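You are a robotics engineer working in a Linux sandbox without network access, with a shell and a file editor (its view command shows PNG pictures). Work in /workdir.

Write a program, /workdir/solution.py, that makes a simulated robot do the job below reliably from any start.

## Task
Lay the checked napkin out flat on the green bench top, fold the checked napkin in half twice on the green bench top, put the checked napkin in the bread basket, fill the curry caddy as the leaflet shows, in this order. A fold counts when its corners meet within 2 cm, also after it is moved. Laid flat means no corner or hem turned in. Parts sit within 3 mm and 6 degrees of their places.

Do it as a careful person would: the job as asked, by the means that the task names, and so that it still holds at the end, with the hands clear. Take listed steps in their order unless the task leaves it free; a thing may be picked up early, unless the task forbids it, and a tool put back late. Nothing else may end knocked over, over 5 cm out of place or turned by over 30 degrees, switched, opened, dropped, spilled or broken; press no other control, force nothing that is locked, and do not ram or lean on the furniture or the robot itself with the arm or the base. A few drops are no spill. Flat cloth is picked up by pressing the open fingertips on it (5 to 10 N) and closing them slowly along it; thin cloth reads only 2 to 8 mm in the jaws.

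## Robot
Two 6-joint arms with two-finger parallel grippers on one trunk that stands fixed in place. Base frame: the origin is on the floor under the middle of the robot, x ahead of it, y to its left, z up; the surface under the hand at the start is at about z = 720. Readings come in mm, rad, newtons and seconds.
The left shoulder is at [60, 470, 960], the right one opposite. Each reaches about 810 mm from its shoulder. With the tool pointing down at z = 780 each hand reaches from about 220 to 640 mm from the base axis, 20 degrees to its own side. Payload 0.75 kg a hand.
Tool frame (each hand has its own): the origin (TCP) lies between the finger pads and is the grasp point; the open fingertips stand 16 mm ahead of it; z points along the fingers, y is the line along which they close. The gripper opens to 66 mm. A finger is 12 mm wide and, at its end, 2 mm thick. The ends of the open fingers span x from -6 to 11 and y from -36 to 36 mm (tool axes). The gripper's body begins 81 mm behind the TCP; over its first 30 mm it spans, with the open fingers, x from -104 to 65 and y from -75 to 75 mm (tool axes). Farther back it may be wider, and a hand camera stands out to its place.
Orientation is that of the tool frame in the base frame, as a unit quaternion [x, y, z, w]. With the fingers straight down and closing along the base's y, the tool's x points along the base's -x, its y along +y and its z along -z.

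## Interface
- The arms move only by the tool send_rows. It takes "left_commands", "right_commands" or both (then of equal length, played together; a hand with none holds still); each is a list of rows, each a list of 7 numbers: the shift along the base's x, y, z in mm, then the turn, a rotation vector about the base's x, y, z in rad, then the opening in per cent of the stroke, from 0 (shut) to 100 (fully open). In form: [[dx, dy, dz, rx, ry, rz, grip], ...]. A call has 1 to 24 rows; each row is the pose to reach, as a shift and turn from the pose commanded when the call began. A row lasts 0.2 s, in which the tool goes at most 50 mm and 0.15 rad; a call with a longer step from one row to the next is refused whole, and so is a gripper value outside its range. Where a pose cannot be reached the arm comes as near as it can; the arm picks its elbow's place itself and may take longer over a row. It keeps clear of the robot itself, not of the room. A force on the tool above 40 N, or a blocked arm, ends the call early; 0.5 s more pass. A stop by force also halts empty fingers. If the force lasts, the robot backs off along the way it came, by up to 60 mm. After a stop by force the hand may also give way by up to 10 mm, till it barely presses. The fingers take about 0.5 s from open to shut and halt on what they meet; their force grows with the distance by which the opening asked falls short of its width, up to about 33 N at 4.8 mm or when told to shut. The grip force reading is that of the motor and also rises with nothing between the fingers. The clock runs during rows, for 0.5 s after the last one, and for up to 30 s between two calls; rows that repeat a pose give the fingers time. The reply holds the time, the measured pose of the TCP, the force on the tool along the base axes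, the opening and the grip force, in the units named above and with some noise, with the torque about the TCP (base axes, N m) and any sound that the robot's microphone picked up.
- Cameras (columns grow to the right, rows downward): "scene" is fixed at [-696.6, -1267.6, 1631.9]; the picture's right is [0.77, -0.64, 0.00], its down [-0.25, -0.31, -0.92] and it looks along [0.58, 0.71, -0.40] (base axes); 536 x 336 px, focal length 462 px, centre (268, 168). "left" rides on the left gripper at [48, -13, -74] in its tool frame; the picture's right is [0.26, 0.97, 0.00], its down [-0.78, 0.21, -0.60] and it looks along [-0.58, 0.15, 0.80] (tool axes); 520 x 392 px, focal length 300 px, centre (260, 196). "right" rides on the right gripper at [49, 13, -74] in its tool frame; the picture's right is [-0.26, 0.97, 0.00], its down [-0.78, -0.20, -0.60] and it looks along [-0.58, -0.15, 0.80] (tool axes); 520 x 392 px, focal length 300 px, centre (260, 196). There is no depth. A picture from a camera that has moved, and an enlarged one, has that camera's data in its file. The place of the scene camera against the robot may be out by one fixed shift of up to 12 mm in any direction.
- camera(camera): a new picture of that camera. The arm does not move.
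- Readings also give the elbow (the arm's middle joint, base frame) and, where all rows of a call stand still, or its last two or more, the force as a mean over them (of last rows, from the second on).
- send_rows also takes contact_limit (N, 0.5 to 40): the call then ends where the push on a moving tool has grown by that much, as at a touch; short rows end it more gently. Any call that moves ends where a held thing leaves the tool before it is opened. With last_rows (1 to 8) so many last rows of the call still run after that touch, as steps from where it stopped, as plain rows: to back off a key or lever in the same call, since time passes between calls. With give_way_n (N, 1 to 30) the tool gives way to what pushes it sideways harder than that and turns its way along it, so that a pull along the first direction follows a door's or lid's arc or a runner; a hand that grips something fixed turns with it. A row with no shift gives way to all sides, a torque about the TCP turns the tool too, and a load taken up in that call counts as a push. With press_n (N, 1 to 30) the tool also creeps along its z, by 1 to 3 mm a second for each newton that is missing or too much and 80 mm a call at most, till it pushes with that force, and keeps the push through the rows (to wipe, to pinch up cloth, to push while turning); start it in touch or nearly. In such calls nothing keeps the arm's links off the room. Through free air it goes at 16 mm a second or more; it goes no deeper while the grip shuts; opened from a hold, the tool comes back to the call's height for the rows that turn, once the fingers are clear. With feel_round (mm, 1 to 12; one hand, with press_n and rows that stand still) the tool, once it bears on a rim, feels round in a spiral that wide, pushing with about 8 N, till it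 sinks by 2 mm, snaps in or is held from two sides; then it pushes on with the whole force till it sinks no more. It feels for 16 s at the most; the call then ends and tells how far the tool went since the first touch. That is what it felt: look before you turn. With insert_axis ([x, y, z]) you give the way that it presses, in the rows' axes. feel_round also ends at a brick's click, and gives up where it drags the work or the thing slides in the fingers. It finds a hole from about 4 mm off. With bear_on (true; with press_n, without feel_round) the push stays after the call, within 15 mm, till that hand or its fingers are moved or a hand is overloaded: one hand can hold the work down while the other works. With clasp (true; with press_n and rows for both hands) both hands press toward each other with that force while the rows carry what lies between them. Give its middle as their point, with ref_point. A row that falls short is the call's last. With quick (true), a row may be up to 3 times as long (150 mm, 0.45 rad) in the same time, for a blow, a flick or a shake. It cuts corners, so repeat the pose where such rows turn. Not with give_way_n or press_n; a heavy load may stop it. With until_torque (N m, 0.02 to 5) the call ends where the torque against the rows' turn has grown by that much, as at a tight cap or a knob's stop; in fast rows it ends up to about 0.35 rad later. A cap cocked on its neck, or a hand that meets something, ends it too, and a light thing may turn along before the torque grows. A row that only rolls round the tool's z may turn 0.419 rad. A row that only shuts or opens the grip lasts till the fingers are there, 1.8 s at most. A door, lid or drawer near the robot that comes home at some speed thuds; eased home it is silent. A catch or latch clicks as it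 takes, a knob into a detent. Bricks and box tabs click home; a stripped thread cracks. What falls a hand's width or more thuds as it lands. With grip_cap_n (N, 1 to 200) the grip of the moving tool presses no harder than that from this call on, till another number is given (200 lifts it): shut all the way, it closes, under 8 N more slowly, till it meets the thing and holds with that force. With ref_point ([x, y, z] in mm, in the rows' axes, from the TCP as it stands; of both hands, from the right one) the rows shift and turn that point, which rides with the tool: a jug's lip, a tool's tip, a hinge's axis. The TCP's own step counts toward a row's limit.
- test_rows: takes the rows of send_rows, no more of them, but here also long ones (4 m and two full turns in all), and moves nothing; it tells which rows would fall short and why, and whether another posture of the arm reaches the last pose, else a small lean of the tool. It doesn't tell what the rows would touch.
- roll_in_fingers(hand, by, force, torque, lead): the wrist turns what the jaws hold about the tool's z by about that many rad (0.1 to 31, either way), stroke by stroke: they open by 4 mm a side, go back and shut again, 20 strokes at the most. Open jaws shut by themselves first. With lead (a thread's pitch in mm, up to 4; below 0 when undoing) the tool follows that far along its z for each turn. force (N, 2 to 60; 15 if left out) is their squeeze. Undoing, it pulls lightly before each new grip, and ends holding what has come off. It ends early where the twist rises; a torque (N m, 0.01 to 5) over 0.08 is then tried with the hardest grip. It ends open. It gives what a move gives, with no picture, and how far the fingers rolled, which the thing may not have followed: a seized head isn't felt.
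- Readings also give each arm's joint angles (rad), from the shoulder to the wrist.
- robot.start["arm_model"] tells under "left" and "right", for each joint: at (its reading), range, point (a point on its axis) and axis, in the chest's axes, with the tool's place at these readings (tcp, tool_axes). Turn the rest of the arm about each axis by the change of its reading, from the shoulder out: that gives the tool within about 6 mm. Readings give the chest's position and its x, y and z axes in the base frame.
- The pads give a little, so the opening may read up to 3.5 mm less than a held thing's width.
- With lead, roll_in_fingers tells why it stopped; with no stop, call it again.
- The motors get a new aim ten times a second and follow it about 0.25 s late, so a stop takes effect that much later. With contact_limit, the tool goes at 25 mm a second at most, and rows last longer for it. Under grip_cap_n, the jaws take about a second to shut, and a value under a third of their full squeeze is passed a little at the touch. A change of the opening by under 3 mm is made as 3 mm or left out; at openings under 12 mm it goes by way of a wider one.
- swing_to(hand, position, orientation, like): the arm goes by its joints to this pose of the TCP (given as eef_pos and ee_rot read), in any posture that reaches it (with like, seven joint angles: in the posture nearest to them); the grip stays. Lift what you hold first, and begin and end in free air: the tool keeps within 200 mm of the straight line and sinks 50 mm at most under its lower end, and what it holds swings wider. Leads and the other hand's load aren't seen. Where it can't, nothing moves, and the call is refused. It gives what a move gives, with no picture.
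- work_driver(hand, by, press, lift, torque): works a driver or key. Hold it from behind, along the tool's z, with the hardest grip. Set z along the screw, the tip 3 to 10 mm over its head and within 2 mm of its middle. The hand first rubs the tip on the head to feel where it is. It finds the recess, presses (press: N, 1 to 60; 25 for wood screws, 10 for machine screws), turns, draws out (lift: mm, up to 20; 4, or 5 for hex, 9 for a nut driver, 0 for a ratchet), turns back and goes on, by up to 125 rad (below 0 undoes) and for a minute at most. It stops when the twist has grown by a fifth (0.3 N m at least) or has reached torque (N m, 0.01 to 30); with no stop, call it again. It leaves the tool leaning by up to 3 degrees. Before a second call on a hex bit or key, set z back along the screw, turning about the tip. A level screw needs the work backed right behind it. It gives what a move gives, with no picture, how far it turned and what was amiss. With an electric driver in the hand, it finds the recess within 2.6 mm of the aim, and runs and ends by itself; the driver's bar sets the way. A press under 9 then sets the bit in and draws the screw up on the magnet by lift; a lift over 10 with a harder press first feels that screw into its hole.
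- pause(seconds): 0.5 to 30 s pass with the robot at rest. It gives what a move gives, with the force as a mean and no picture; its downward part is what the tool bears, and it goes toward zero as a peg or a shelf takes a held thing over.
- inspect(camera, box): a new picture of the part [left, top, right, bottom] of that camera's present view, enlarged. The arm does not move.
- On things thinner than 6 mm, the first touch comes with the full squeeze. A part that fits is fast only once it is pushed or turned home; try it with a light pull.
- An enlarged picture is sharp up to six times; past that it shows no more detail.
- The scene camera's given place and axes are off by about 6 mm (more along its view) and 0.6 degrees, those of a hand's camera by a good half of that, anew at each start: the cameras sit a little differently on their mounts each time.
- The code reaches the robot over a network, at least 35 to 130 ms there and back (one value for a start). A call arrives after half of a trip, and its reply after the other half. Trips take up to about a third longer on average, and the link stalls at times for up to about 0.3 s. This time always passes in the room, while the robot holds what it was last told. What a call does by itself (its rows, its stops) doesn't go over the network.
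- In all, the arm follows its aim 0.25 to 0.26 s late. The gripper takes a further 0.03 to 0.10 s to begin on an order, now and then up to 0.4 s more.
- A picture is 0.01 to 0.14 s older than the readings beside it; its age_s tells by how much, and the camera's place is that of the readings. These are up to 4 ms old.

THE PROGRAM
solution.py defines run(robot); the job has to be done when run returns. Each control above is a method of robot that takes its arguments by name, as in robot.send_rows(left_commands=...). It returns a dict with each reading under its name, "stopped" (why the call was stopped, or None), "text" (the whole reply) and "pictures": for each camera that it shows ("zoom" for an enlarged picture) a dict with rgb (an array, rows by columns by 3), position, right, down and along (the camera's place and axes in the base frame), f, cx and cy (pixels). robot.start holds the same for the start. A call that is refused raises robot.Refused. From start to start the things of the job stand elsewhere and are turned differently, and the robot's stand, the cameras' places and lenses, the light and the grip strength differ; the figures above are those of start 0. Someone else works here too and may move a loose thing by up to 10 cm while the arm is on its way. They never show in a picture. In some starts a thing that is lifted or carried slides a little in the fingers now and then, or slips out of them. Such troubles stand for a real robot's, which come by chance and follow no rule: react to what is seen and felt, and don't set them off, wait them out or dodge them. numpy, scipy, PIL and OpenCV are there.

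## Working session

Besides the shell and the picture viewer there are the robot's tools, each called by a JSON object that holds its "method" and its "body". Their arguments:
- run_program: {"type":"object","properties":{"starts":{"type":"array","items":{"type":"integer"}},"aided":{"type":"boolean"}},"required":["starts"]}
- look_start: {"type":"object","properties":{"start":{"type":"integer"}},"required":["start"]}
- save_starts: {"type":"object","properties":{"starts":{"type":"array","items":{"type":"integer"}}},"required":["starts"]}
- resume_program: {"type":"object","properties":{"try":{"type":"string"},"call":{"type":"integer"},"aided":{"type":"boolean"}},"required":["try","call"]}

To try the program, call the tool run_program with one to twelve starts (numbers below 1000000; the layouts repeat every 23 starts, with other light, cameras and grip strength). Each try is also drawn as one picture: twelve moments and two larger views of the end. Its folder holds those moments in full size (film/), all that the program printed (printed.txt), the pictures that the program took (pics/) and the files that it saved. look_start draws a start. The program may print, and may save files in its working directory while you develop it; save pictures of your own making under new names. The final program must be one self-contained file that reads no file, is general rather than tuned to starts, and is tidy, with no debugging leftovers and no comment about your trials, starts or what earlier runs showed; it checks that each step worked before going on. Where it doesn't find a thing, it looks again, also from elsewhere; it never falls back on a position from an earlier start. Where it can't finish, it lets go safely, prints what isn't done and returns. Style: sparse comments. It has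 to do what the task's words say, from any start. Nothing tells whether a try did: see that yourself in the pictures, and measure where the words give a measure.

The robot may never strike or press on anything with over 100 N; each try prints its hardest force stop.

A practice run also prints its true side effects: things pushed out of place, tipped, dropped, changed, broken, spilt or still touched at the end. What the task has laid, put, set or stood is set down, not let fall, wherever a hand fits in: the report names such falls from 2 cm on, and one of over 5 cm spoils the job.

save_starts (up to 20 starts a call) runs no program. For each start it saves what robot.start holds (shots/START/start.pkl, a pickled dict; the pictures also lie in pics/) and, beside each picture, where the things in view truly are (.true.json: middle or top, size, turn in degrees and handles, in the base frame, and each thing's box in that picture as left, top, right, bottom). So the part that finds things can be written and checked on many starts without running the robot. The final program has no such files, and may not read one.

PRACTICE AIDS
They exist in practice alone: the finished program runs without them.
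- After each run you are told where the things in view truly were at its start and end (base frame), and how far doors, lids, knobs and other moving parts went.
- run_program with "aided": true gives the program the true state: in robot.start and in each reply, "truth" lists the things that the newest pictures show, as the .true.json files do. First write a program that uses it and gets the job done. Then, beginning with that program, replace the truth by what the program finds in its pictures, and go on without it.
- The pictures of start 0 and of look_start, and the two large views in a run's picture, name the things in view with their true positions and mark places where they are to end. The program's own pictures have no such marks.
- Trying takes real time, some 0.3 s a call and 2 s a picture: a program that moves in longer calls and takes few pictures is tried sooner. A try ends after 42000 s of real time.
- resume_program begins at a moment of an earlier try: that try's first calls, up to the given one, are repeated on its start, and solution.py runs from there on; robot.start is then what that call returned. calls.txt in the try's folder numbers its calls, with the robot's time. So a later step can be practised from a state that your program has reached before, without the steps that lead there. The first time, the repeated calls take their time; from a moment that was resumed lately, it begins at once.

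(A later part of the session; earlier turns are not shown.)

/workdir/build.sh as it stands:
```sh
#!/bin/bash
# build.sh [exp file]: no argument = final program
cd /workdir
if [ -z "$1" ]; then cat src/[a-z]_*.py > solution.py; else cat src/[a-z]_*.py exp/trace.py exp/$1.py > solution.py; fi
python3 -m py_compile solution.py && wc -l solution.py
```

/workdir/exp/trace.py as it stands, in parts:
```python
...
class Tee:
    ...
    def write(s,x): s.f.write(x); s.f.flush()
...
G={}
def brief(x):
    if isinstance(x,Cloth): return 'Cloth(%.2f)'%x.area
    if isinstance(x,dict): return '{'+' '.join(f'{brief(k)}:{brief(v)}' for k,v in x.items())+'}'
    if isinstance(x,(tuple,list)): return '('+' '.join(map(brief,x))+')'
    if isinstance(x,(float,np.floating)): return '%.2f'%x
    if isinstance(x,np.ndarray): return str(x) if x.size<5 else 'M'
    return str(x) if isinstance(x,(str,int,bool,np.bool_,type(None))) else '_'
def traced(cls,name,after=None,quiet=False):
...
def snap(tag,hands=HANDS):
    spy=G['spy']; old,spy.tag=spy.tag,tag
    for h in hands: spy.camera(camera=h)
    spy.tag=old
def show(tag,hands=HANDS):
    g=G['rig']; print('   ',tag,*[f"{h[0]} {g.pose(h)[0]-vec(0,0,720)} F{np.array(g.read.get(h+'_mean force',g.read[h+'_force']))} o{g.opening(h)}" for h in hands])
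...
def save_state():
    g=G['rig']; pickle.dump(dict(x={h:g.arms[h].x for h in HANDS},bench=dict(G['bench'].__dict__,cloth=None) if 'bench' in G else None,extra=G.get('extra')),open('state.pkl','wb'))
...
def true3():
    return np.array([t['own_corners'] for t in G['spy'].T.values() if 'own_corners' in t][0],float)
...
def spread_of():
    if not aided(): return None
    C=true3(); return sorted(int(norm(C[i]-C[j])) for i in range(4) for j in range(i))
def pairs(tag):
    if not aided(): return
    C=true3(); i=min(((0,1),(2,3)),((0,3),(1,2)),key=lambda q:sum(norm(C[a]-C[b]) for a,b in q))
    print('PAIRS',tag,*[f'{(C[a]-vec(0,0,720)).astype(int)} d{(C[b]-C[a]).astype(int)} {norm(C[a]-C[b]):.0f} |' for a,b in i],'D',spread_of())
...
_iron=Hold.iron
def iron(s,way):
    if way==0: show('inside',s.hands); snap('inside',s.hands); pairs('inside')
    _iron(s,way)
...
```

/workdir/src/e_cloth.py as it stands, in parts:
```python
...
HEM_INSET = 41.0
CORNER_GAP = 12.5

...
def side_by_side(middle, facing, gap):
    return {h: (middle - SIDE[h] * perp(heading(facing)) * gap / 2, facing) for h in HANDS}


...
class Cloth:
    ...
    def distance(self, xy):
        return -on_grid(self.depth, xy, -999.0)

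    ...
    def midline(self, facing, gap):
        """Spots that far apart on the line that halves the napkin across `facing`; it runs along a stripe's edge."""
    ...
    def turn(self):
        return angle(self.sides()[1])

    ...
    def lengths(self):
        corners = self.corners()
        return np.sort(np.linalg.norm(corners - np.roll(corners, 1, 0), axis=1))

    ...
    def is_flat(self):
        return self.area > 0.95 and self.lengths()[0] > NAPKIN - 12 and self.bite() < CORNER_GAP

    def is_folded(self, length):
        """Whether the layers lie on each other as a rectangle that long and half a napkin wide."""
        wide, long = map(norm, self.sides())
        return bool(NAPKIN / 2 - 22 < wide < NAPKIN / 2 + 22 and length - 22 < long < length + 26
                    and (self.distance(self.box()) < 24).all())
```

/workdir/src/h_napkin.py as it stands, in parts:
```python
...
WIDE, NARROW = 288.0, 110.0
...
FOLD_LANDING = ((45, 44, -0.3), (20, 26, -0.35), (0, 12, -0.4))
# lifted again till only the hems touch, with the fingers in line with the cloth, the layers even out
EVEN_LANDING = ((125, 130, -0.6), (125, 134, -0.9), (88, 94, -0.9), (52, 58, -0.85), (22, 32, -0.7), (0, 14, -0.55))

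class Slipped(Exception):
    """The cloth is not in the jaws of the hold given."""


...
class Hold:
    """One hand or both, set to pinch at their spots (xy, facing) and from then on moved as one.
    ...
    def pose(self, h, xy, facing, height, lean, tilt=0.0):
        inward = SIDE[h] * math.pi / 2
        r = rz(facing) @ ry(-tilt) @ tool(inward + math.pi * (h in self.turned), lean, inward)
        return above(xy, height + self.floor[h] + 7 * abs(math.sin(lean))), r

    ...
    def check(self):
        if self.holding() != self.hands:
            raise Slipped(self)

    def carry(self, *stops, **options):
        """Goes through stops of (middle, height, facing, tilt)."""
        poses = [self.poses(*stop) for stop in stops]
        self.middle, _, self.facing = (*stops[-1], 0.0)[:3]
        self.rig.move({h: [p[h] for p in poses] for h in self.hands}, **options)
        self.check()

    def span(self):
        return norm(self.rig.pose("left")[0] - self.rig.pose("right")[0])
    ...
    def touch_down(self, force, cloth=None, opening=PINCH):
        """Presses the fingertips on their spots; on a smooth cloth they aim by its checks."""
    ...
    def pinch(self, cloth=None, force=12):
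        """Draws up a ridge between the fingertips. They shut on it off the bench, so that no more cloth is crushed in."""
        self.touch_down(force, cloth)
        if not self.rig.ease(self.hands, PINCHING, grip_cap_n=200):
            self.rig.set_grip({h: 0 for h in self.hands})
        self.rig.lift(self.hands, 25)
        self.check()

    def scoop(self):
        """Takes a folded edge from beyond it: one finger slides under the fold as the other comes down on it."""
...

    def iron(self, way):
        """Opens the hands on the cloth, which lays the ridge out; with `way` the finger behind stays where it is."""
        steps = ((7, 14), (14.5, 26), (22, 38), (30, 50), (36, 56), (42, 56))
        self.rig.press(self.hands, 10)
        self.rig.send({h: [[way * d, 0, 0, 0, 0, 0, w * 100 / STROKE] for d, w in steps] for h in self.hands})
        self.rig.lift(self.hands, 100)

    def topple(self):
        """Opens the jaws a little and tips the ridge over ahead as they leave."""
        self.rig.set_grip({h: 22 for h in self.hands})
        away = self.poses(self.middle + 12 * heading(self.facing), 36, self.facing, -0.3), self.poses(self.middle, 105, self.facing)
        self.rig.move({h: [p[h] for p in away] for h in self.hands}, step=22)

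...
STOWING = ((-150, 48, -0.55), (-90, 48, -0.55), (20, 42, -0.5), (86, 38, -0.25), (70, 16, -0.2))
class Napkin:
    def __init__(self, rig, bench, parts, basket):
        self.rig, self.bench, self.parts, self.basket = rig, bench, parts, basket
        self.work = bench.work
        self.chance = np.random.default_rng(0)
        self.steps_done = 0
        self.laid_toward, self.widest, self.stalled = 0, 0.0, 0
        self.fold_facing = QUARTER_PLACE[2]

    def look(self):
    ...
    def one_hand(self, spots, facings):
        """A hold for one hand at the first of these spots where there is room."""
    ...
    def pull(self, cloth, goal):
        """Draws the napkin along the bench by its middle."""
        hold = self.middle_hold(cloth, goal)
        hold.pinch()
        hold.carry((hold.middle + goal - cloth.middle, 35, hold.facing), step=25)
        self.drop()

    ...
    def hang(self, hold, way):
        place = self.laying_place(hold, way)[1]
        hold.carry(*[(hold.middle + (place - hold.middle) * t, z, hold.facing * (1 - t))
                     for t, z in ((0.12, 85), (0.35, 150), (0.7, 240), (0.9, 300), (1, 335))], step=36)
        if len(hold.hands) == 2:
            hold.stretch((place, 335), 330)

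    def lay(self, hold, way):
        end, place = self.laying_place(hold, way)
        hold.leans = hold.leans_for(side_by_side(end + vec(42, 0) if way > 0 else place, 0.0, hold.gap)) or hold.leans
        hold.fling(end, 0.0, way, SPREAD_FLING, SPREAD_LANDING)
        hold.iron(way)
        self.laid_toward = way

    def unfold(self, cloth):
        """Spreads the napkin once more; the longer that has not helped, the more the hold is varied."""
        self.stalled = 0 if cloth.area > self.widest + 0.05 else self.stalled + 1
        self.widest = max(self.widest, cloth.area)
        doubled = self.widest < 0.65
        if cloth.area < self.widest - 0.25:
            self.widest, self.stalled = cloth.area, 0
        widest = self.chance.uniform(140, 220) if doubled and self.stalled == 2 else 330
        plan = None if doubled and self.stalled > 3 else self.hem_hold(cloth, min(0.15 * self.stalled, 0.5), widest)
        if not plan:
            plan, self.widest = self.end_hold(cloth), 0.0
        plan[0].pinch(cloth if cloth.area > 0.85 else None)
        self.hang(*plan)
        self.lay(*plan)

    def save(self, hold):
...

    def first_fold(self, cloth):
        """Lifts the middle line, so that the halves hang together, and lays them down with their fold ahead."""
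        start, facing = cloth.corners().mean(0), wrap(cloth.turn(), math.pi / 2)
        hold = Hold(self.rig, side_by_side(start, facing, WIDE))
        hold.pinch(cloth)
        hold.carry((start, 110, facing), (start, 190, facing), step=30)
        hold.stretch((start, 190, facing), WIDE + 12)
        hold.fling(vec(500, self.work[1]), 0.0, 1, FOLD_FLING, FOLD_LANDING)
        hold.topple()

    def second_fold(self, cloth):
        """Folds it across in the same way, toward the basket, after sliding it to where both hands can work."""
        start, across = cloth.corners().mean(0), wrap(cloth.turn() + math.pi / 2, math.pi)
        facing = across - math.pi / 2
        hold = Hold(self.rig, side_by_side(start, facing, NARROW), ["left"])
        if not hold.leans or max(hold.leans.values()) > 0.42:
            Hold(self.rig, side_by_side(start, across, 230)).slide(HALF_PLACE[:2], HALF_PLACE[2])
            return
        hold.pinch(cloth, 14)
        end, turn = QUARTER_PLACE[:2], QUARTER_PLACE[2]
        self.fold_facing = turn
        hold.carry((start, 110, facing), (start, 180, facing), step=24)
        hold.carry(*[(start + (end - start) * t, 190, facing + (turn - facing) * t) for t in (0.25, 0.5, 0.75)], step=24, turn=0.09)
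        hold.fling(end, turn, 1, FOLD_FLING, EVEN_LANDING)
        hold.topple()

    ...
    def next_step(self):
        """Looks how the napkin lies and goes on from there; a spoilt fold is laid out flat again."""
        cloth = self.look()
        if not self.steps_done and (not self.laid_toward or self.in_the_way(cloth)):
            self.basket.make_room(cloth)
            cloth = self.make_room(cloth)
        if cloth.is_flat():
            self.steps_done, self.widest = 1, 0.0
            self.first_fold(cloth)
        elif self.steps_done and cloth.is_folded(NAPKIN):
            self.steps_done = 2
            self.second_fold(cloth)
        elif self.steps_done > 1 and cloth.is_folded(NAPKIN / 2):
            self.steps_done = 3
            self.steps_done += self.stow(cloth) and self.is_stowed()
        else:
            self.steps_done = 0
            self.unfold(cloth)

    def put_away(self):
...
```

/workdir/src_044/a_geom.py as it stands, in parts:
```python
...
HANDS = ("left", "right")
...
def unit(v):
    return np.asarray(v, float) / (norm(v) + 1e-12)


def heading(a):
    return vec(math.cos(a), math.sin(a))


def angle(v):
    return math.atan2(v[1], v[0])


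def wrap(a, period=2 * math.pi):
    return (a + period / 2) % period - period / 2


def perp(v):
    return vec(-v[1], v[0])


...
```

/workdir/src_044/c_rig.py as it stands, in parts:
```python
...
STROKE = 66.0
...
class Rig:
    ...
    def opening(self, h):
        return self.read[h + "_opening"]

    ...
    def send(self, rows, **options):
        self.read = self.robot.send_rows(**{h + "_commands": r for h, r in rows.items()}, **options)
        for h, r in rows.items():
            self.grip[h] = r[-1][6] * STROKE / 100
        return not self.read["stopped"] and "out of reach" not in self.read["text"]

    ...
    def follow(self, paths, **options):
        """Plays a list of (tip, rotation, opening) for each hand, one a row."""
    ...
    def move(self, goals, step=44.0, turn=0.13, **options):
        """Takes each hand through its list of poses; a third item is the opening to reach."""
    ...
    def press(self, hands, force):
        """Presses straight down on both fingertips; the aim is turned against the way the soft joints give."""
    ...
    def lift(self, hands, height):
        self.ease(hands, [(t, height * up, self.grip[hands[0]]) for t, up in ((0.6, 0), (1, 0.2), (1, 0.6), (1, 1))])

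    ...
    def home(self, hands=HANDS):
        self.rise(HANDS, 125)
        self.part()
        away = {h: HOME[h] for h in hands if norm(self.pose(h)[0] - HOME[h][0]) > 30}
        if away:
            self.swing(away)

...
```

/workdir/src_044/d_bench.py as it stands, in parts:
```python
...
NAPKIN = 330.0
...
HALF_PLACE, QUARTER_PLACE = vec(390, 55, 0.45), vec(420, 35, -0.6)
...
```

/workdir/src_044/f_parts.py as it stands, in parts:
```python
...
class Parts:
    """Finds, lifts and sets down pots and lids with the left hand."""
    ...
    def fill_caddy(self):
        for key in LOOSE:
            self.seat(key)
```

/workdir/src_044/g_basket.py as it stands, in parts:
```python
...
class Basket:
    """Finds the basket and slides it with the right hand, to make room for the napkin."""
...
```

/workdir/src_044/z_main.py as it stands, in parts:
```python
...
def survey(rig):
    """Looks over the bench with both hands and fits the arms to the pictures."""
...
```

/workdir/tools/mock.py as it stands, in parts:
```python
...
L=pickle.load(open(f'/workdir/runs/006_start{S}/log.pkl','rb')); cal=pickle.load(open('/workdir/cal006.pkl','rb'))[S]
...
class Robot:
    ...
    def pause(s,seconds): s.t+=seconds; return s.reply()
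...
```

```bash
cd /workdir; python3 - <<'E'
p='/workdir/src/h_napkin.py'; s=open(p).read()
def rep(a,b):
    global s
    assert a in s,a
    s=s.replace(a,b)
rep(s[s.index("# lifted again till only"):s.index("\n\nclass Slipped")],"")
rep("FOLD_FLING, EVEN_LANDING","FOLD_FLING, FOLD_LANDING")
rep(s[s.index("    def iron(self, way)"):s.index("    def topple")],'''    def stroke(self, way):
        """Opens the pressed fingers so that the one behind stays where it is and the other smooths the cloth."""
        steps = ((7, 14), (14.5, 26), (22, 38), (30, 50), (36, 56), (42, 56))
        self.rig.send({h: [[*(way * d * heading(self.facing)), 0, 0, 0, 0, w * 100 / STROKE] for d, w in steps] for h in self.hands})
        self.rig.lift(self.hands, 100)

    def iron(self, way):
        """Lays the pinched ridge out again."""
        self.rig.press(self.hands, 10)
        self.stroke(way)

''')
rep('''        self.rig.lift(self.hands, 25)
        self.check()

    def scoop''','''        self.check()

    def scoop''')
rep('''        hold.pinch()
''','''        hold.pinch()
        self.rig.lift(hold.hands, 25)
''')
rep('''        plan[0].pinch(cloth if cloth.area > 0.85 else None)
        self.hang(*plan)
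        self.lay(*plan)
''','''        hold, way = plan
        hold.pinch(cloth if cloth.area > 0.85 else None)
        self.rig.lift(hold.hands, 25)
        self.hang(hold, way)
        # a corner that smoothing does not bring out is turned under, so the napkin is turned over
        self.lay(hold, -way if self.smoothed > 2 else way)
        self.smoothed, self.may_smooth = self.smoothed * (self.smoothed < 3), True

    def smooth_corner(self, cloth):
        """Strokes out the corner that is most turned in, if the rest lies well, and tells whether it did."""
        corners = cloth.corners()
        gaps = cloth.distance(corners)
        out = unit(corners[gaps.argmax()] - corners.mean(0))
        hold = self.one_hand([corners[gaps.argmax()] - out * (gaps.max() + 52)], [angle(out)])
        if not (hold and self.may_smooth and cloth.area > 0.94 and cloth.lengths()[1] > NAPKIN - 10 and 10 < gaps.max() < 45):
            return False
        hold.touch_down(10, opening=0)
        hold.stroke(math.copysign(1, out @ heading(hold.facing)))
        self.smoothed, self.may_smooth = (self.smoothed + 1) * (gaps.max() > 17), False
        return True
''')
rep("        self.fold_facing = QUARTER_PLACE[2]\n","        self.smoothed, self.may_smooth = 0, True\n        self.fold_facing = QUARTER_PLACE[2]\n")
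rep('''        start, facing = cloth.corners().mean(0), wrap(cloth.turn(), math.pi / 2)
        hold = Hold(self.rig, side_by_side(start, facing, WIDE))
        hold.pinch(cloth)
''','''        hold = Hold(self.rig, cloth.midline(wrap(cloth.turn(), math.pi / 2), WIDE))
        start, facing = hold.middle, hold.facing
        if not self.take_midline(hold, cloth, 12):
            return
''')
rep('''        start, across = cloth.corners().mean(0), wrap(cloth.turn() + math.pi / 2, math.pi)
        facing = across - math.pi / 2
        hold = Hold(self.rig, side_by_side(start, facing, NARROW), ["left"])
''','''        across = wrap(cloth.turn() + math.pi / 2, math.pi)
        hold = Hold(self.rig, cloth.midline(across - math.pi / 2, NARROW), ["left"])
        start, facing = hold.middle, hold.facing
''')
rep('''        hold.pinch(cloth, 14)
''','''        if not self.take_midline(hold, cloth, 14):
            return
''')
rep('''    def first_fold(self''','''    def take_midline(self, hold, cloth, force):
        """Pinches the line to fold along; a ridge that is not on it is laid out again."""
        hold.pinch(cloth, force)
        if self.on_midline(hold, cloth):
            self.rig.lift(hold.hands, 25)
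            return True
        self.rig.move({h: [hold.pose(h, *hold.spots[h], 4, hold.leans[h])] for h in hold.hands})
        hold.iron(0)
        return False

    def on_midline(self, hold, cloth):
        return max(self.rig.opening(h) for h in HANDS) < 7

    def first_fold(self''')
rep('''        if cloth.is_flat():
''','''        if self.smooth_corner(cloth):
            self.steps_done = 0
        elif cloth.is_flat():
''')
open(p,'w').write(s)
p='/workdir/src/e_cloth.py'; s=open(p).read()
rep("CORNER_GAP = 12.5","CORNER_GAP = 15.0")
rep("self.area > 0.95 and self.lengths()[0] > NAPKIN - 12","self.area > 0.97 and self.lengths()[0] > NAPKIN - 6")
rep("NAPKIN / 2 - 22 < wide < NAPKIN / 2 + 22 and length - 22 < long < length + 26","NAPKIN / 2 - 12 < wide < NAPKIN / 2 + (12 if length > 300 else 17) and length - 12 < long < length + 21")
open(p,'w').write(s)
E
cat > exp/t19.py <<'E'
def tilts(s): return ' '.join('%.2f'%math.asin(G['rig'].pose(h)[1][:2,2]@heading(s.facing)) for h in s.hands)
def quad(tag,s,pic='right'):
    snap(tag,[pic]); C=true3(); a=heading(s.facing); L=np.c_[-C[:,:2]@a,C[:,:2]@perp(a),C[:,2]-720]; L[:,:2]-=L[:,:2].mean(0)
    print('QUAD %-10s'%tag,'len',L[:,0].round().astype(int),'lat',L[:,1].round().astype(int),'z',L[:,2].round().astype(int),'D',spread_of()[-1],'tilt',tilts(s),'#%d'%G['spy'].n)
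_on=Napkin.on_midline
def on(s,hold,cloth):
    snap('shut'); show('shut'); C=true3()[:,:2]; a=heading(hold.facing); ok=_on(s,hold,cloth); flat=cloth.area>.8
    K=C[np.argsort(C@perp(a))]; e=[]
    for h,k in (('right',K[:2]),('left',K[2:])):
        d=np.sort(((k if flat else C)-s.rig.pose(h)[0][:2])@a); e.append(d)
    C0=G['C0']; mv=(C-C0)@a; lat=np.argsort(np.argsort(C0@perp(a)))>1; far=(C0-hold.middle)@a>0
    if flat: m=[(mv[(lat==k)&~far].mean(),mv[(lat==k)&far].mean()) for k in (1,0)]
    else: m=[(mv[~far].mean(),mv[far].mean())]
    good=all(abs(n+f+6)<20 and n-f<54 for n,f in m)
    print('MID','flat' if flat else 'half','moves(L,R)',np.round(m).tolist(),'mv',mv.round(),'dist',np.round(e).tolist(),'jaws',ok,'good',good)
    G.setdefault('extra',[]).append(dict(n=G['spy'].n,spots=hold.spots,dye=cloth.dye.astype(np.float16),mask=cloth.mask,tips={h:s.rig.pose(h) for h in HANDS},m=m,C=true3(),C0=C0))
    return ok and good
Napkin.on_midline=on
_tm=Napkin.take_midline
def tm(s,hold,cloth,force):
    G['C0']=true3()[:,:2]; print('     spots',brief(hold.spots)); return _tm(s,hold,cloth,force)
Napkin.take_midline=tm
traced(Napkin,'smooth_corner')
def path(end,facing,P): return [(end-heading(facing)*d,z,facing,t) for d,z,t in P]
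def with_tilt(P,t): return tuple((d,z,max(t,-.55) if z<20 else t) for d,z,_ in P)
DRAG=((150,185,0),(150,152,0),(118,122,0),(82,88,0),(45,50,0),(20,26,0),(0,12,0))
TREE=((165,185,0),(160,152,0),(115,147,0),(78,130,0),(46,106,0),(22,75,0),(7,40,0),(0,12,0))
def rehang(s,end,facing,t):
    s.carry(*path(end,facing,((40,70,t),(85,130,t),(110,190,t))),step=30); G['spy'].pause(seconds=1.0)
_fling=Hold.fling
def fling(s,end,facing,way,P,Ld):
    if not s.turned: return _fling(s,end,facing,way,P,Ld)
    G['spy'].pause(seconds=1.0); quad('hang',s); _fling(s,end,facing,way,P,Ld); quad('fling',s)
    if spread_of()[-1]>33: return
    rehang(s,end,facing,-.85); quad('hang-.85',s); _fling(s,end,facing,way,with_tilt(P,-.85),with_tilt(Ld,-.7)); quad('fling-.85',s)
    for name,Q,t in (('drag-.3',DRAG,-.3),('drag-.85',DRAG,-.85),('tree-.3',TREE,-.3),('tree-.85',TREE,-.85)):
        rehang(s,end,facing,t); s.carry(*path(end,facing,with_tilt(Q,t)),step=24); quad(name,s)
    rehang(s,end,facing,-.2); _fling(s,end,facing,way,P,Ld); quad('fling',s)
    poses=[s.poses(*q) for q in path(end,facing,((20,70,-.3),(20,14,-.4),(20,70,-.3),(20,14,-.4),(20,70,-.3),(-10,14,-.4),(-10,14,-.4)))]
    s.rig.follow({h:[(*p[h],0) for p in poses] for h in s.hands},quick=True); quad('shaken',s)
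    poses=[s.poses(*q) for q in path(end,facing,((60,16,-.4),(60,16,-.4),(-15,14,-.4),(-15,14,-.4)))]
    s.carry(*path(end,facing,((40,50,-.4),)),step=24)
    s.rig.follow({h:[(*p[h],0) for p in poses[2:]] for h in s.hands},quick=True); quad('jerked',s)
    s.carry(*path(end,facing,((-15,8,-.55),)),step=24)
Hold.fling=fling
_carry=Hold.carry
def carry(s,*stops,**k):
    if len(stops)==len(STOWING)+1 and k.get('step')==16:
        m,f=s.middle,s.facing; quad('scooped',s)
        for name,Q,t in (('s-drag',DRAG,-.75),('s-tree',TREE,-.75),('s-drag-1.1',DRAG,-1.1)):
            _carry(s,*path(m,f,((35,70,t),(95,130,t),(135,195,t))),step=24); G['spy'].pause(seconds=1.0); quad('s-hang',s,'scene')
            _carry(s,*path(m,f,[(d,z+8,max(t,-.72) if z<30 else t) for d,z,_ in Q]),step=24); quad(name,s)
    _carry(s,*stops,**k)
Hold.carry=carry
def body(rig):
    G['bench']=bench=survey(rig); spy=G['spy']; print('survey t=%.0f'%spy.t,len(bench.parts),bench.front,bench.work,bench.basket); save_state()
    parts=Parts(rig,bench); nap=Napkin(rig,bench,parts,Basket(rig,bench))
    G['limit']=680
    nap.put_away(); print('STOWED t=%.0f'%spy.t); pairs('end')
    rig.home(['right']); parts.fill_caddy(); rig.home(); print('DONE')
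E
sed -i "s/^def iron(s,way):/def iron(s,way):/; s/if way==0: show('inside',s.hands); snap('inside',s.hands); pairs('inside')/pass/" exp/trace.py
cat tools/mock.py | head -70; ./build.sh t19 && for m in FLAT HALF; do env $m=1 timeout 250 python3 tools/mock.py 8 >/dev/null 2>&1; grep -vE "^ *(touch|M|up|NAP|seen)" /tmp/mock_start8/log.txt | cut -c1-170 | sed -n '1,45p' | tail -n 32; done
```

```text
# dry run of solution.py against a kinematic stand-in (catches crashes, refusals, unreachable rows)
import sys,os,runpy,copy
sys.path.insert(0,'/workdir/tools')
from dev import *
S=int(sys.argv[1]); d=f'/tmp/mock_start{S}'; os.makedirs(d,exist_ok=True); os.chdir(d)
L=pickle.load(open(f'/workdir/runs/006_start{S}/log.pkl','rb')); cal=pickle.load(open('/workdir/cal006.pkl','rb'))[S]
arms={h:Arm(h) for h in HANDS}
for h in HANDS: arms[h].x=cal[h]
srcs=[(View(arms[p['cam']],p),p) for p in L if p['cam']!='scene' and p['f']<301]
class Robot:
    class Refused(Exception): pass
    def __init__(s):
        s.start=pickle.load(open(f'/workdir/shots/{S}/start.pkl','rb'))
        s.truth=copy.deepcopy(L[-1]['truth']); T={}
        for p in L:
            for t in p['truth'] or []: T[t['name']]=copy.deepcopy(t)
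        s.truth=list(T.values()); s.start['truth']=s.truth
        s.cmd={h:(np.array(s.start[h+'_eef_pos'],float),tool(0)) for h in HANDS}; s.g={h:66. for h in HANDS}; s.t=0; s.shut=0; s.cap=0; s.w=46
        if os.environ.get('FLAT'):
            for t in s.truth:
                if 'own_corners' in t: t['own_corners']=[[590,-128,721],[269,-121,721],[270,207,721],[584,189,721]]
    def reply(s,text=''):
        r=dict(time_s=s.t,stopped=None,text=text,truth=s.truth,pictures={})
        for h in HANDS:
            r.update({h+'_eef_pos':list(s.cmd[h][0]),h+'_ee_rot':list(Rotation.from_matrix(s.cmd[h][1]).as_quat()),h+'_force':[0,0,0],h+'_mean force':[0,0,0],h+'_moment':[0,0,0],h+'_opening':max(s.width(h),s.g[h]),h+'_grasp_force':33.})
        return r
    def width(s,h): return 2. if not s.cap or s.cap>100 else 8. if h=='right' else s.w
    def send_rows(s,**k):
        s.cap=k.get('grip_cap_n',s.cap)
        if k.get('grip_cap_n')==30: s.w=46. if s.g['left']>50 else 13.
        for h in HANDS:
            rows=k.get(h+'_commands')
            if rows is None: continue
            R=np.array(rows,float); assert 1<=len(R)<=24 and R.shape[1]==7 and np.isfinite(R).all()
            D=np.diff(np.vstack([np.zeros(6),R[:,:6]]),axis=0); m=3 if k.get('quick') else 1
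            assert np.linalg.norm(D[:,:3],axis=1).max()<=50*m and np.linalg.norm(D[:,3:],axis=1).max()<=.15*m+.002 and R[:,6].min()>=0 and R[:,6].max()<=100,R
            p0,r0=s.cmd[h]
            for row in R:
                p,r=p0+row[:3],rot(row[3:6])@r0
                q=ik(h,p,r)
                if (q<LOW+.02).any() or (q>HIGH-.02).any() or q[2]<.33 or q[4]<.2: print('MOCK near limit',h,p,ik(h,p,r),[f.name for f in __import__('traceback').extract_stack()[-9:-4]],file=sys.stderr)
            if k.get('press_n'): p=p.copy(); p[2]=736
            s.cmd[h]=p,r; s.g[h]=R[-1,6]*.66; n=len(R)
        s.t+=n*.2+.5
        return s.reply()
    def pause(s,seconds): s.t+=seconds; return s.reply()
    def camera(s,camera): return s.inspect(camera,None)
    def inspect(s,camera,box):
        if camera=='scene': return dict(pictures={'scene':s.start['pictures']['scene']},truth=s.truth,stopped=None,text='')
        h=camera; p,r=s.cmd[h]; m=arms[h].mount; c=r@m[1]
        z=1 if box is None else 520/(box[2]-box[0]); b=box or [0,0]
        pic=dict(position=p+r@m[0],right=c[:,0],down=c[:,1],along=c[:,2],f=300.2*z,cx=(260-b[0])*z,cy=(196-b[1])*z,rgb=np.zeros((392,520,3),np.uint8))
        v=View(arms[h],pic); uv=np.dstack(np.meshgrid(np.arange(520.),np.arange(392.))); xy=v.onto(uv,8)
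        w,q=min(srcs,key=lambda a:norm(a[0].p-v.p)+600*norm(a[0].r[:,2]-v.r[:,2]) if norm(a[0].p-v.p)<30 else 1000+norm(a[0].onto(vec(260,150))-xy[150,260])-a[0].p[2]*.7+900)
        pic['rgb']=np.asarray(q['rgb']) if norm(w.p-v.p)<25 and box is None else sample(np.asarray(q['rgb']),w.pixels(xy,8)).astype(np.uint8)
        return dict(pictures={h if box is None else 'zoom':pic},truth=s.truth,stopped=None,text='')
r=Robot(); NS={}; exec(compile(open('/workdir/solution.py').read(),'solution.py','exec'),NS)
def tolerant(cls,name):
    f=getattr(NS[cls],name)
    def w(*a,**k):
        try: return f(*a,**k)
        except NS['Failed'] as e: print('MOCK ignores',e)
    setattr(NS[cls],name,w)
for c in (('Basket','slide'),('Parts','seat'),('Parts','move_aside'))[:3]: tolerant(*c)
ST=dict(rect=(vec(425,35),0.02,(330,330)) if os.environ.get('FLAT') else None)
if os.environ.get('HALF'): ST['rect']=(HALF_PLACE[:2],HALF_PLACE[2],(165,330))
def setrect(c,t,size):
    ST['rect']=(c,t,size); a,b=heading(t)*size[0]/2,perp(heading(t))*size[1]/2
    for q in r.truth:
        if 'own_corners' in q: q['own_corners']=[[*p,721] for p in (c+a-b,c-a-b,c-a+b,c+a+b)]; q['lies_open']=size[0]*size[1]/330**2
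2040 solution.py
   drop #83-85 t=79 () -> None
  pull #75-85 t=79 (Cloth(1.00) [463.8 -40. ]) -> None
  look #85-89 t=83 () -> Cloth(1.00)
 make_room #61-89 t=83 (Cloth(1.00)) -> Cloth(1.00)
 smooth_corner #89-89 t=83 (Cloth(1.00)) -> False
     spots {left:([421.2 178.8] 0.02) right:([ 427.2 -109.2] 0.02)}
   weave_shift #93-93 t=88 (_ [421.2 178.8] 0.02) -> [13.8  5.3]
   weave_shift #94-94 t=88 (_ [ 427.2 -109.2] 0.02) -> [-2.2 -6.5]
     spots {left:([421.2 178.8] 0.02) right:([ 427.2 -109.2] 0.02)} leans {left:-0.00 right:-0.00} floor {left:4.24 right:-0.86}
    shut l [432.3 179.4  32. ] F[0 0 0] o2.0 r [ 424.3 -110.8   29.4] F[0 0 0] o2.0
     gap 297
    landed l [496.4 169.3  13.9] F[0 0 0] o2.0 r [ 495.4 -127.8    8.8] F[0 0 0] o2.0
PAIRS landed [ 590 -128    1] d[-321    7    0] 321 | [270 207   1] d[314 -18   0] 315 | D [314, 317, 321, 328, 441, 463]
PAIRS toppled [ 590 -128    1] d[-321    7    0] 321 | [270 207   1] d[314 -18   0] 315 | D [314, 317, 321, 328, 441, 463]
 first_fold #89-115 t=106 (Cloth(1.00)) -> None
 look #115-119 t=109 () -> Cloth(0.50)
 smooth_corner #119-119 t=109 (Cloth(0.50)) -> False
  slide #119-126 t=120 ([390.  55.] 0.45) -> None
     leans {left:0.05 right:-0.00}
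    slid l [343.8 163.7 118.4] F[0 0 0] o2.0 r [443.8 -48.5 114.8] F[0 0 0] o2.0
 second_fold #119-126 t=120 (Cloth(0.50)) -> None
 look #126-131 t=125 () -> Cloth(0.49)
 smooth_corner #131-131 t=125 (Cloth(0.49)) -> False
     spots {left:([439.9  78.2] -1.12) right:([340.8  30.5] -1.12)}
   weave_shift #134-134 t=128 (_ [439.9  78.2] -1.12) -> [-12.7  -9.9]
   weave_shift #135-135 t=128 (_ [340.8  30.5] -1.12) -> [-10.6 -11.4]
     spots {left:([439.9  78.2] -1.12) right:([340.8  30.5] -1.12)} leans {left:0.35 right:0.30} floor {left:6.89 right:-1.88}
    shut l [427.2  65.7  45.4] F[0 0 0] o2.0 r [335.9  16.1  37.7] F[0 0 0] o2.0
QUAD hang       len [-184 -121  184  121] lat [  14 -139  -14  139] z [1 1 1 1] D 368 tilt 0.01 0.01 #148
    landed l [452.   82.9  20.3] F[0 0 0] o2.0 r [389.5  -9.   14.7] F[0 0 0] o2.0
PAIRS landed [536 -57   1] d[-148  -71    0] 165 | [243 167   1] d[148  71   0] 165 | D [164, 165, 330, 330, 368, 368]
QUAD fling      len [-184 -102  184  102] lat [ -11 -154   11  154] z [1 1 1 1] D 368 tilt -0.19 -0.38 #154
   drop #83-85 t=79 () -> None
  pull #75-85 t=79 (Cloth(0.49) [418.3 -32.7]) -> None
  look #85-89 t=83 () -> Cloth(0.49)
 make_room #61-89 t=83 (Cloth(0.49)) -> Cloth(0.49)
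 smooth_corner #89-89 t=83 (Cloth(0.49)) -> False
     spots {left:([288.9 168.5] 0.42) right:([416.7 -96.1] 0.52)} leans {left:-0.00 right:-0.00} floor {left:2.58 right:-0.90}
     gap 330
    landed l [323.3 182.6  12. ] F[0 0 0] o2.0 r [ 322.9 -142.4    8.7] F[0 0 0] o2.0
  lay #102-110 t=110 (_ -1.00) -> None
     widest 0.49 stalled 0
 look #110-114 t=114 () -> Cloth(1.00)
 smooth_corner #114-114 t=114 (Cloth(1.00)) -> False
     spots {left:([421.4 164. ] 0.02) right:([ 427.2 -124. ] 0.02)}
   weave_shift #118-118 t=118 (_ [421.4 164. ] 0.02) -> [13.1  9. ]
   weave_shift #119-119 t=118 (_ [ 427.2 -124. ] 0.02) -> [4.2 0.3]
     spots {left:([421.4 164. ] 0.02) right:([ 427.2 -124. ] 0.02)} leans {left:-0.00 right:-0.00} floor {left:4.37 right:-0.89}
    shut l [430.8 169.   32.5] F[0 0 0] o2.0 r [ 426.5 -117.8   29.1] F[0 0 0] o2.0
     gap 300
    landed l [496.4 170.9  14. ] F[0 0 0] o2.0 r [ 495.4 -129.4    8.8] F[0 0 0] o2.0
PAIRS landed [ 593 -141    1] d[-329   -6    0] 330 | [256 181   1] d[329   6   0] 330 | D [329, 329, 330, 330, 466, 466]
PAIRS toppled [ 593 -141    1] d[-329   -6    0] 330 | [256 181   1] d[329   6   0] 330 | D [329, 329, 330, 330, 466, 466]
 first_fold #114-140 t=136 (Cloth(1.00)) -> None
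 look #140-144 t=140 () -> Cloth(0.50)
 smooth_corner #144-144 t=140 (Cloth(0.50)) -> False
  slide #144-151 t=151 ([390.  55.] 0.45) -> None
     leans {left:0.05 right:-0.00}
    slid l [343.8 163.7 118.4] F[0 0 0] o2.0 r [443.8 -48.5 114.8] F[0 0 0] o2.0
 second_fold #144-151 t=151 (Cloth(0.50)) -> None
 look #151-156 t=155 () -> Cloth(0.49)
 smooth_corner #156-156 t=155 (Cloth(0.49)) -> False
     spots {left:([439.9  78.2] -1.12) right:([340.8  30.5] -1.12)}
   weave_shift #159-159 t=158 (_ [439.9  78.2] -1.12) -> [-12.7  -9.9]
```

```bash
cd /workdir; sed -i 's/if spread_of()\[-1\]>33: return/if spread_of()[-1]>33 and not MOCK: return/' exp/t19.py; ./build.sh t19 && FLAT=1 timeout 280 python3 tools/mock.py 8 2>&1 | cut -c1-170 | sort | uniq -c | sort -rn | head -8; grep -E "QUAD|MID|Error|Traceback|STOWED|END|DONE" /tmp/mock_start8/log.txt | cut -c1-150 | head -40
```

```text
2040 solution.py
      1 mock time 680.5000000000009
      1 EXCEPTION
MID flat moves(L,R) [[0.0, 0.0], [0.0, 0.0]] mv [0. 0. 0. 0.] dist [[-155.0, 165.0], [-162.0, 152.0]] jaws True good True
MID half moves(L,R) [[0.0, 0.0]] mv [0. 0. 0. 0.] dist [[-177.0, -176.0, 153.0, 154.0], [-172.0, -171.0, 158.0, 159.0]] jaws True good True
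QUAD hang       len [-184 -121  184  121] lat [  14 -139  -14  139] z [1 1 1 1] D 368 tilt 0.01 0.01 #148
QUAD fling      len [-184 -102  184  102] lat [ -11 -154   11  154] z [1 1 1 1] D 368 tilt -0.19 -0.38 #154
QUAD hang-.85   len [-184 -102  184  102] lat [ -11 -154   11  154] z [1 1 1 1] D 368 tilt -0.66 -0.80 #157
QUAD fling-.85  len [-184 -102  184  102] lat [ -11 -154   11  154] z [1 1 1 1] D 368 tilt -0.19 -0.52 #163
QUAD drag-.3    len [-184 -102  184  102] lat [ -11 -154   11  154] z [1 1 1 1] D 368 tilt -0.18 -0.29 #167
QUAD drag-.85   len [-184 -102  184  102] lat [ -11 -154   11  154] z [1 1 1 1] D 368 tilt -0.18 -0.52 #171
QUAD tree-.3    len [-184 -102  184  102] lat [ -11 -154   11  154] z [1 1 1 1] D 368 tilt -0.19 -0.29 #175
QUAD tree-.85   len [-184 -102  184  102] lat [ -11 -154   11  154] z [1 1 1 1] D 368 tilt -0.19 -0.52 #179
QUAD fling      len [-184 -102  184  102] lat [ -11 -154   11  154] z [1 1 1 1] D 368 tilt -0.19 -0.38 #187
QUAD shaken     len [-184 -102  184  102] lat [ -11 -154   11  154] z [1 1 1 1] D 368 tilt -0.15 -0.38 #189
QUAD jerked     len [-184 -102  184  102] lat [ -11 -154   11  154] z [1 1 1 1] D 368 tilt -0.10 -0.39 #192
QUAD scooped    len [-82  83  82 -83] lat [-83 -82  83  82] z [1 1 1 1] D 233 tilt -0.72 #219
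QUAD s-hang     len [-82  83  82 -83] lat [-83 -82  83  82] z [1 1 1 1] D 233 tilt -0.74 #222
QUAD s-drag     len [-82  83  82 -83] lat [-83 -82  83  82] z [1 1 1 1] D 233 tilt -0.72 #224
QUAD s-hang     len [-82  83  82 -83] lat [-83 -82  83  82] z [1 1 1 1] D 233 tilt -0.75 #227
QUAD s-tree     len [-82  83  82 -83] lat [-83 -82  83  82] z [1 1 1 1] D 233 tilt -0.73 #229
QUAD s-hang     len [-82  83  82 -83] lat [-83 -82  83  82] z [1 1 1 1] D 233 tilt -1.11 #232
QUAD s-drag-1.1 len [-82  83  82 -83] lat [-83 -82  83  82] z [1 1 1 1] D 233 tilt -0.70 #234
STOWED t=259
Traceback (most recent call last):
END t=681 real 47
```

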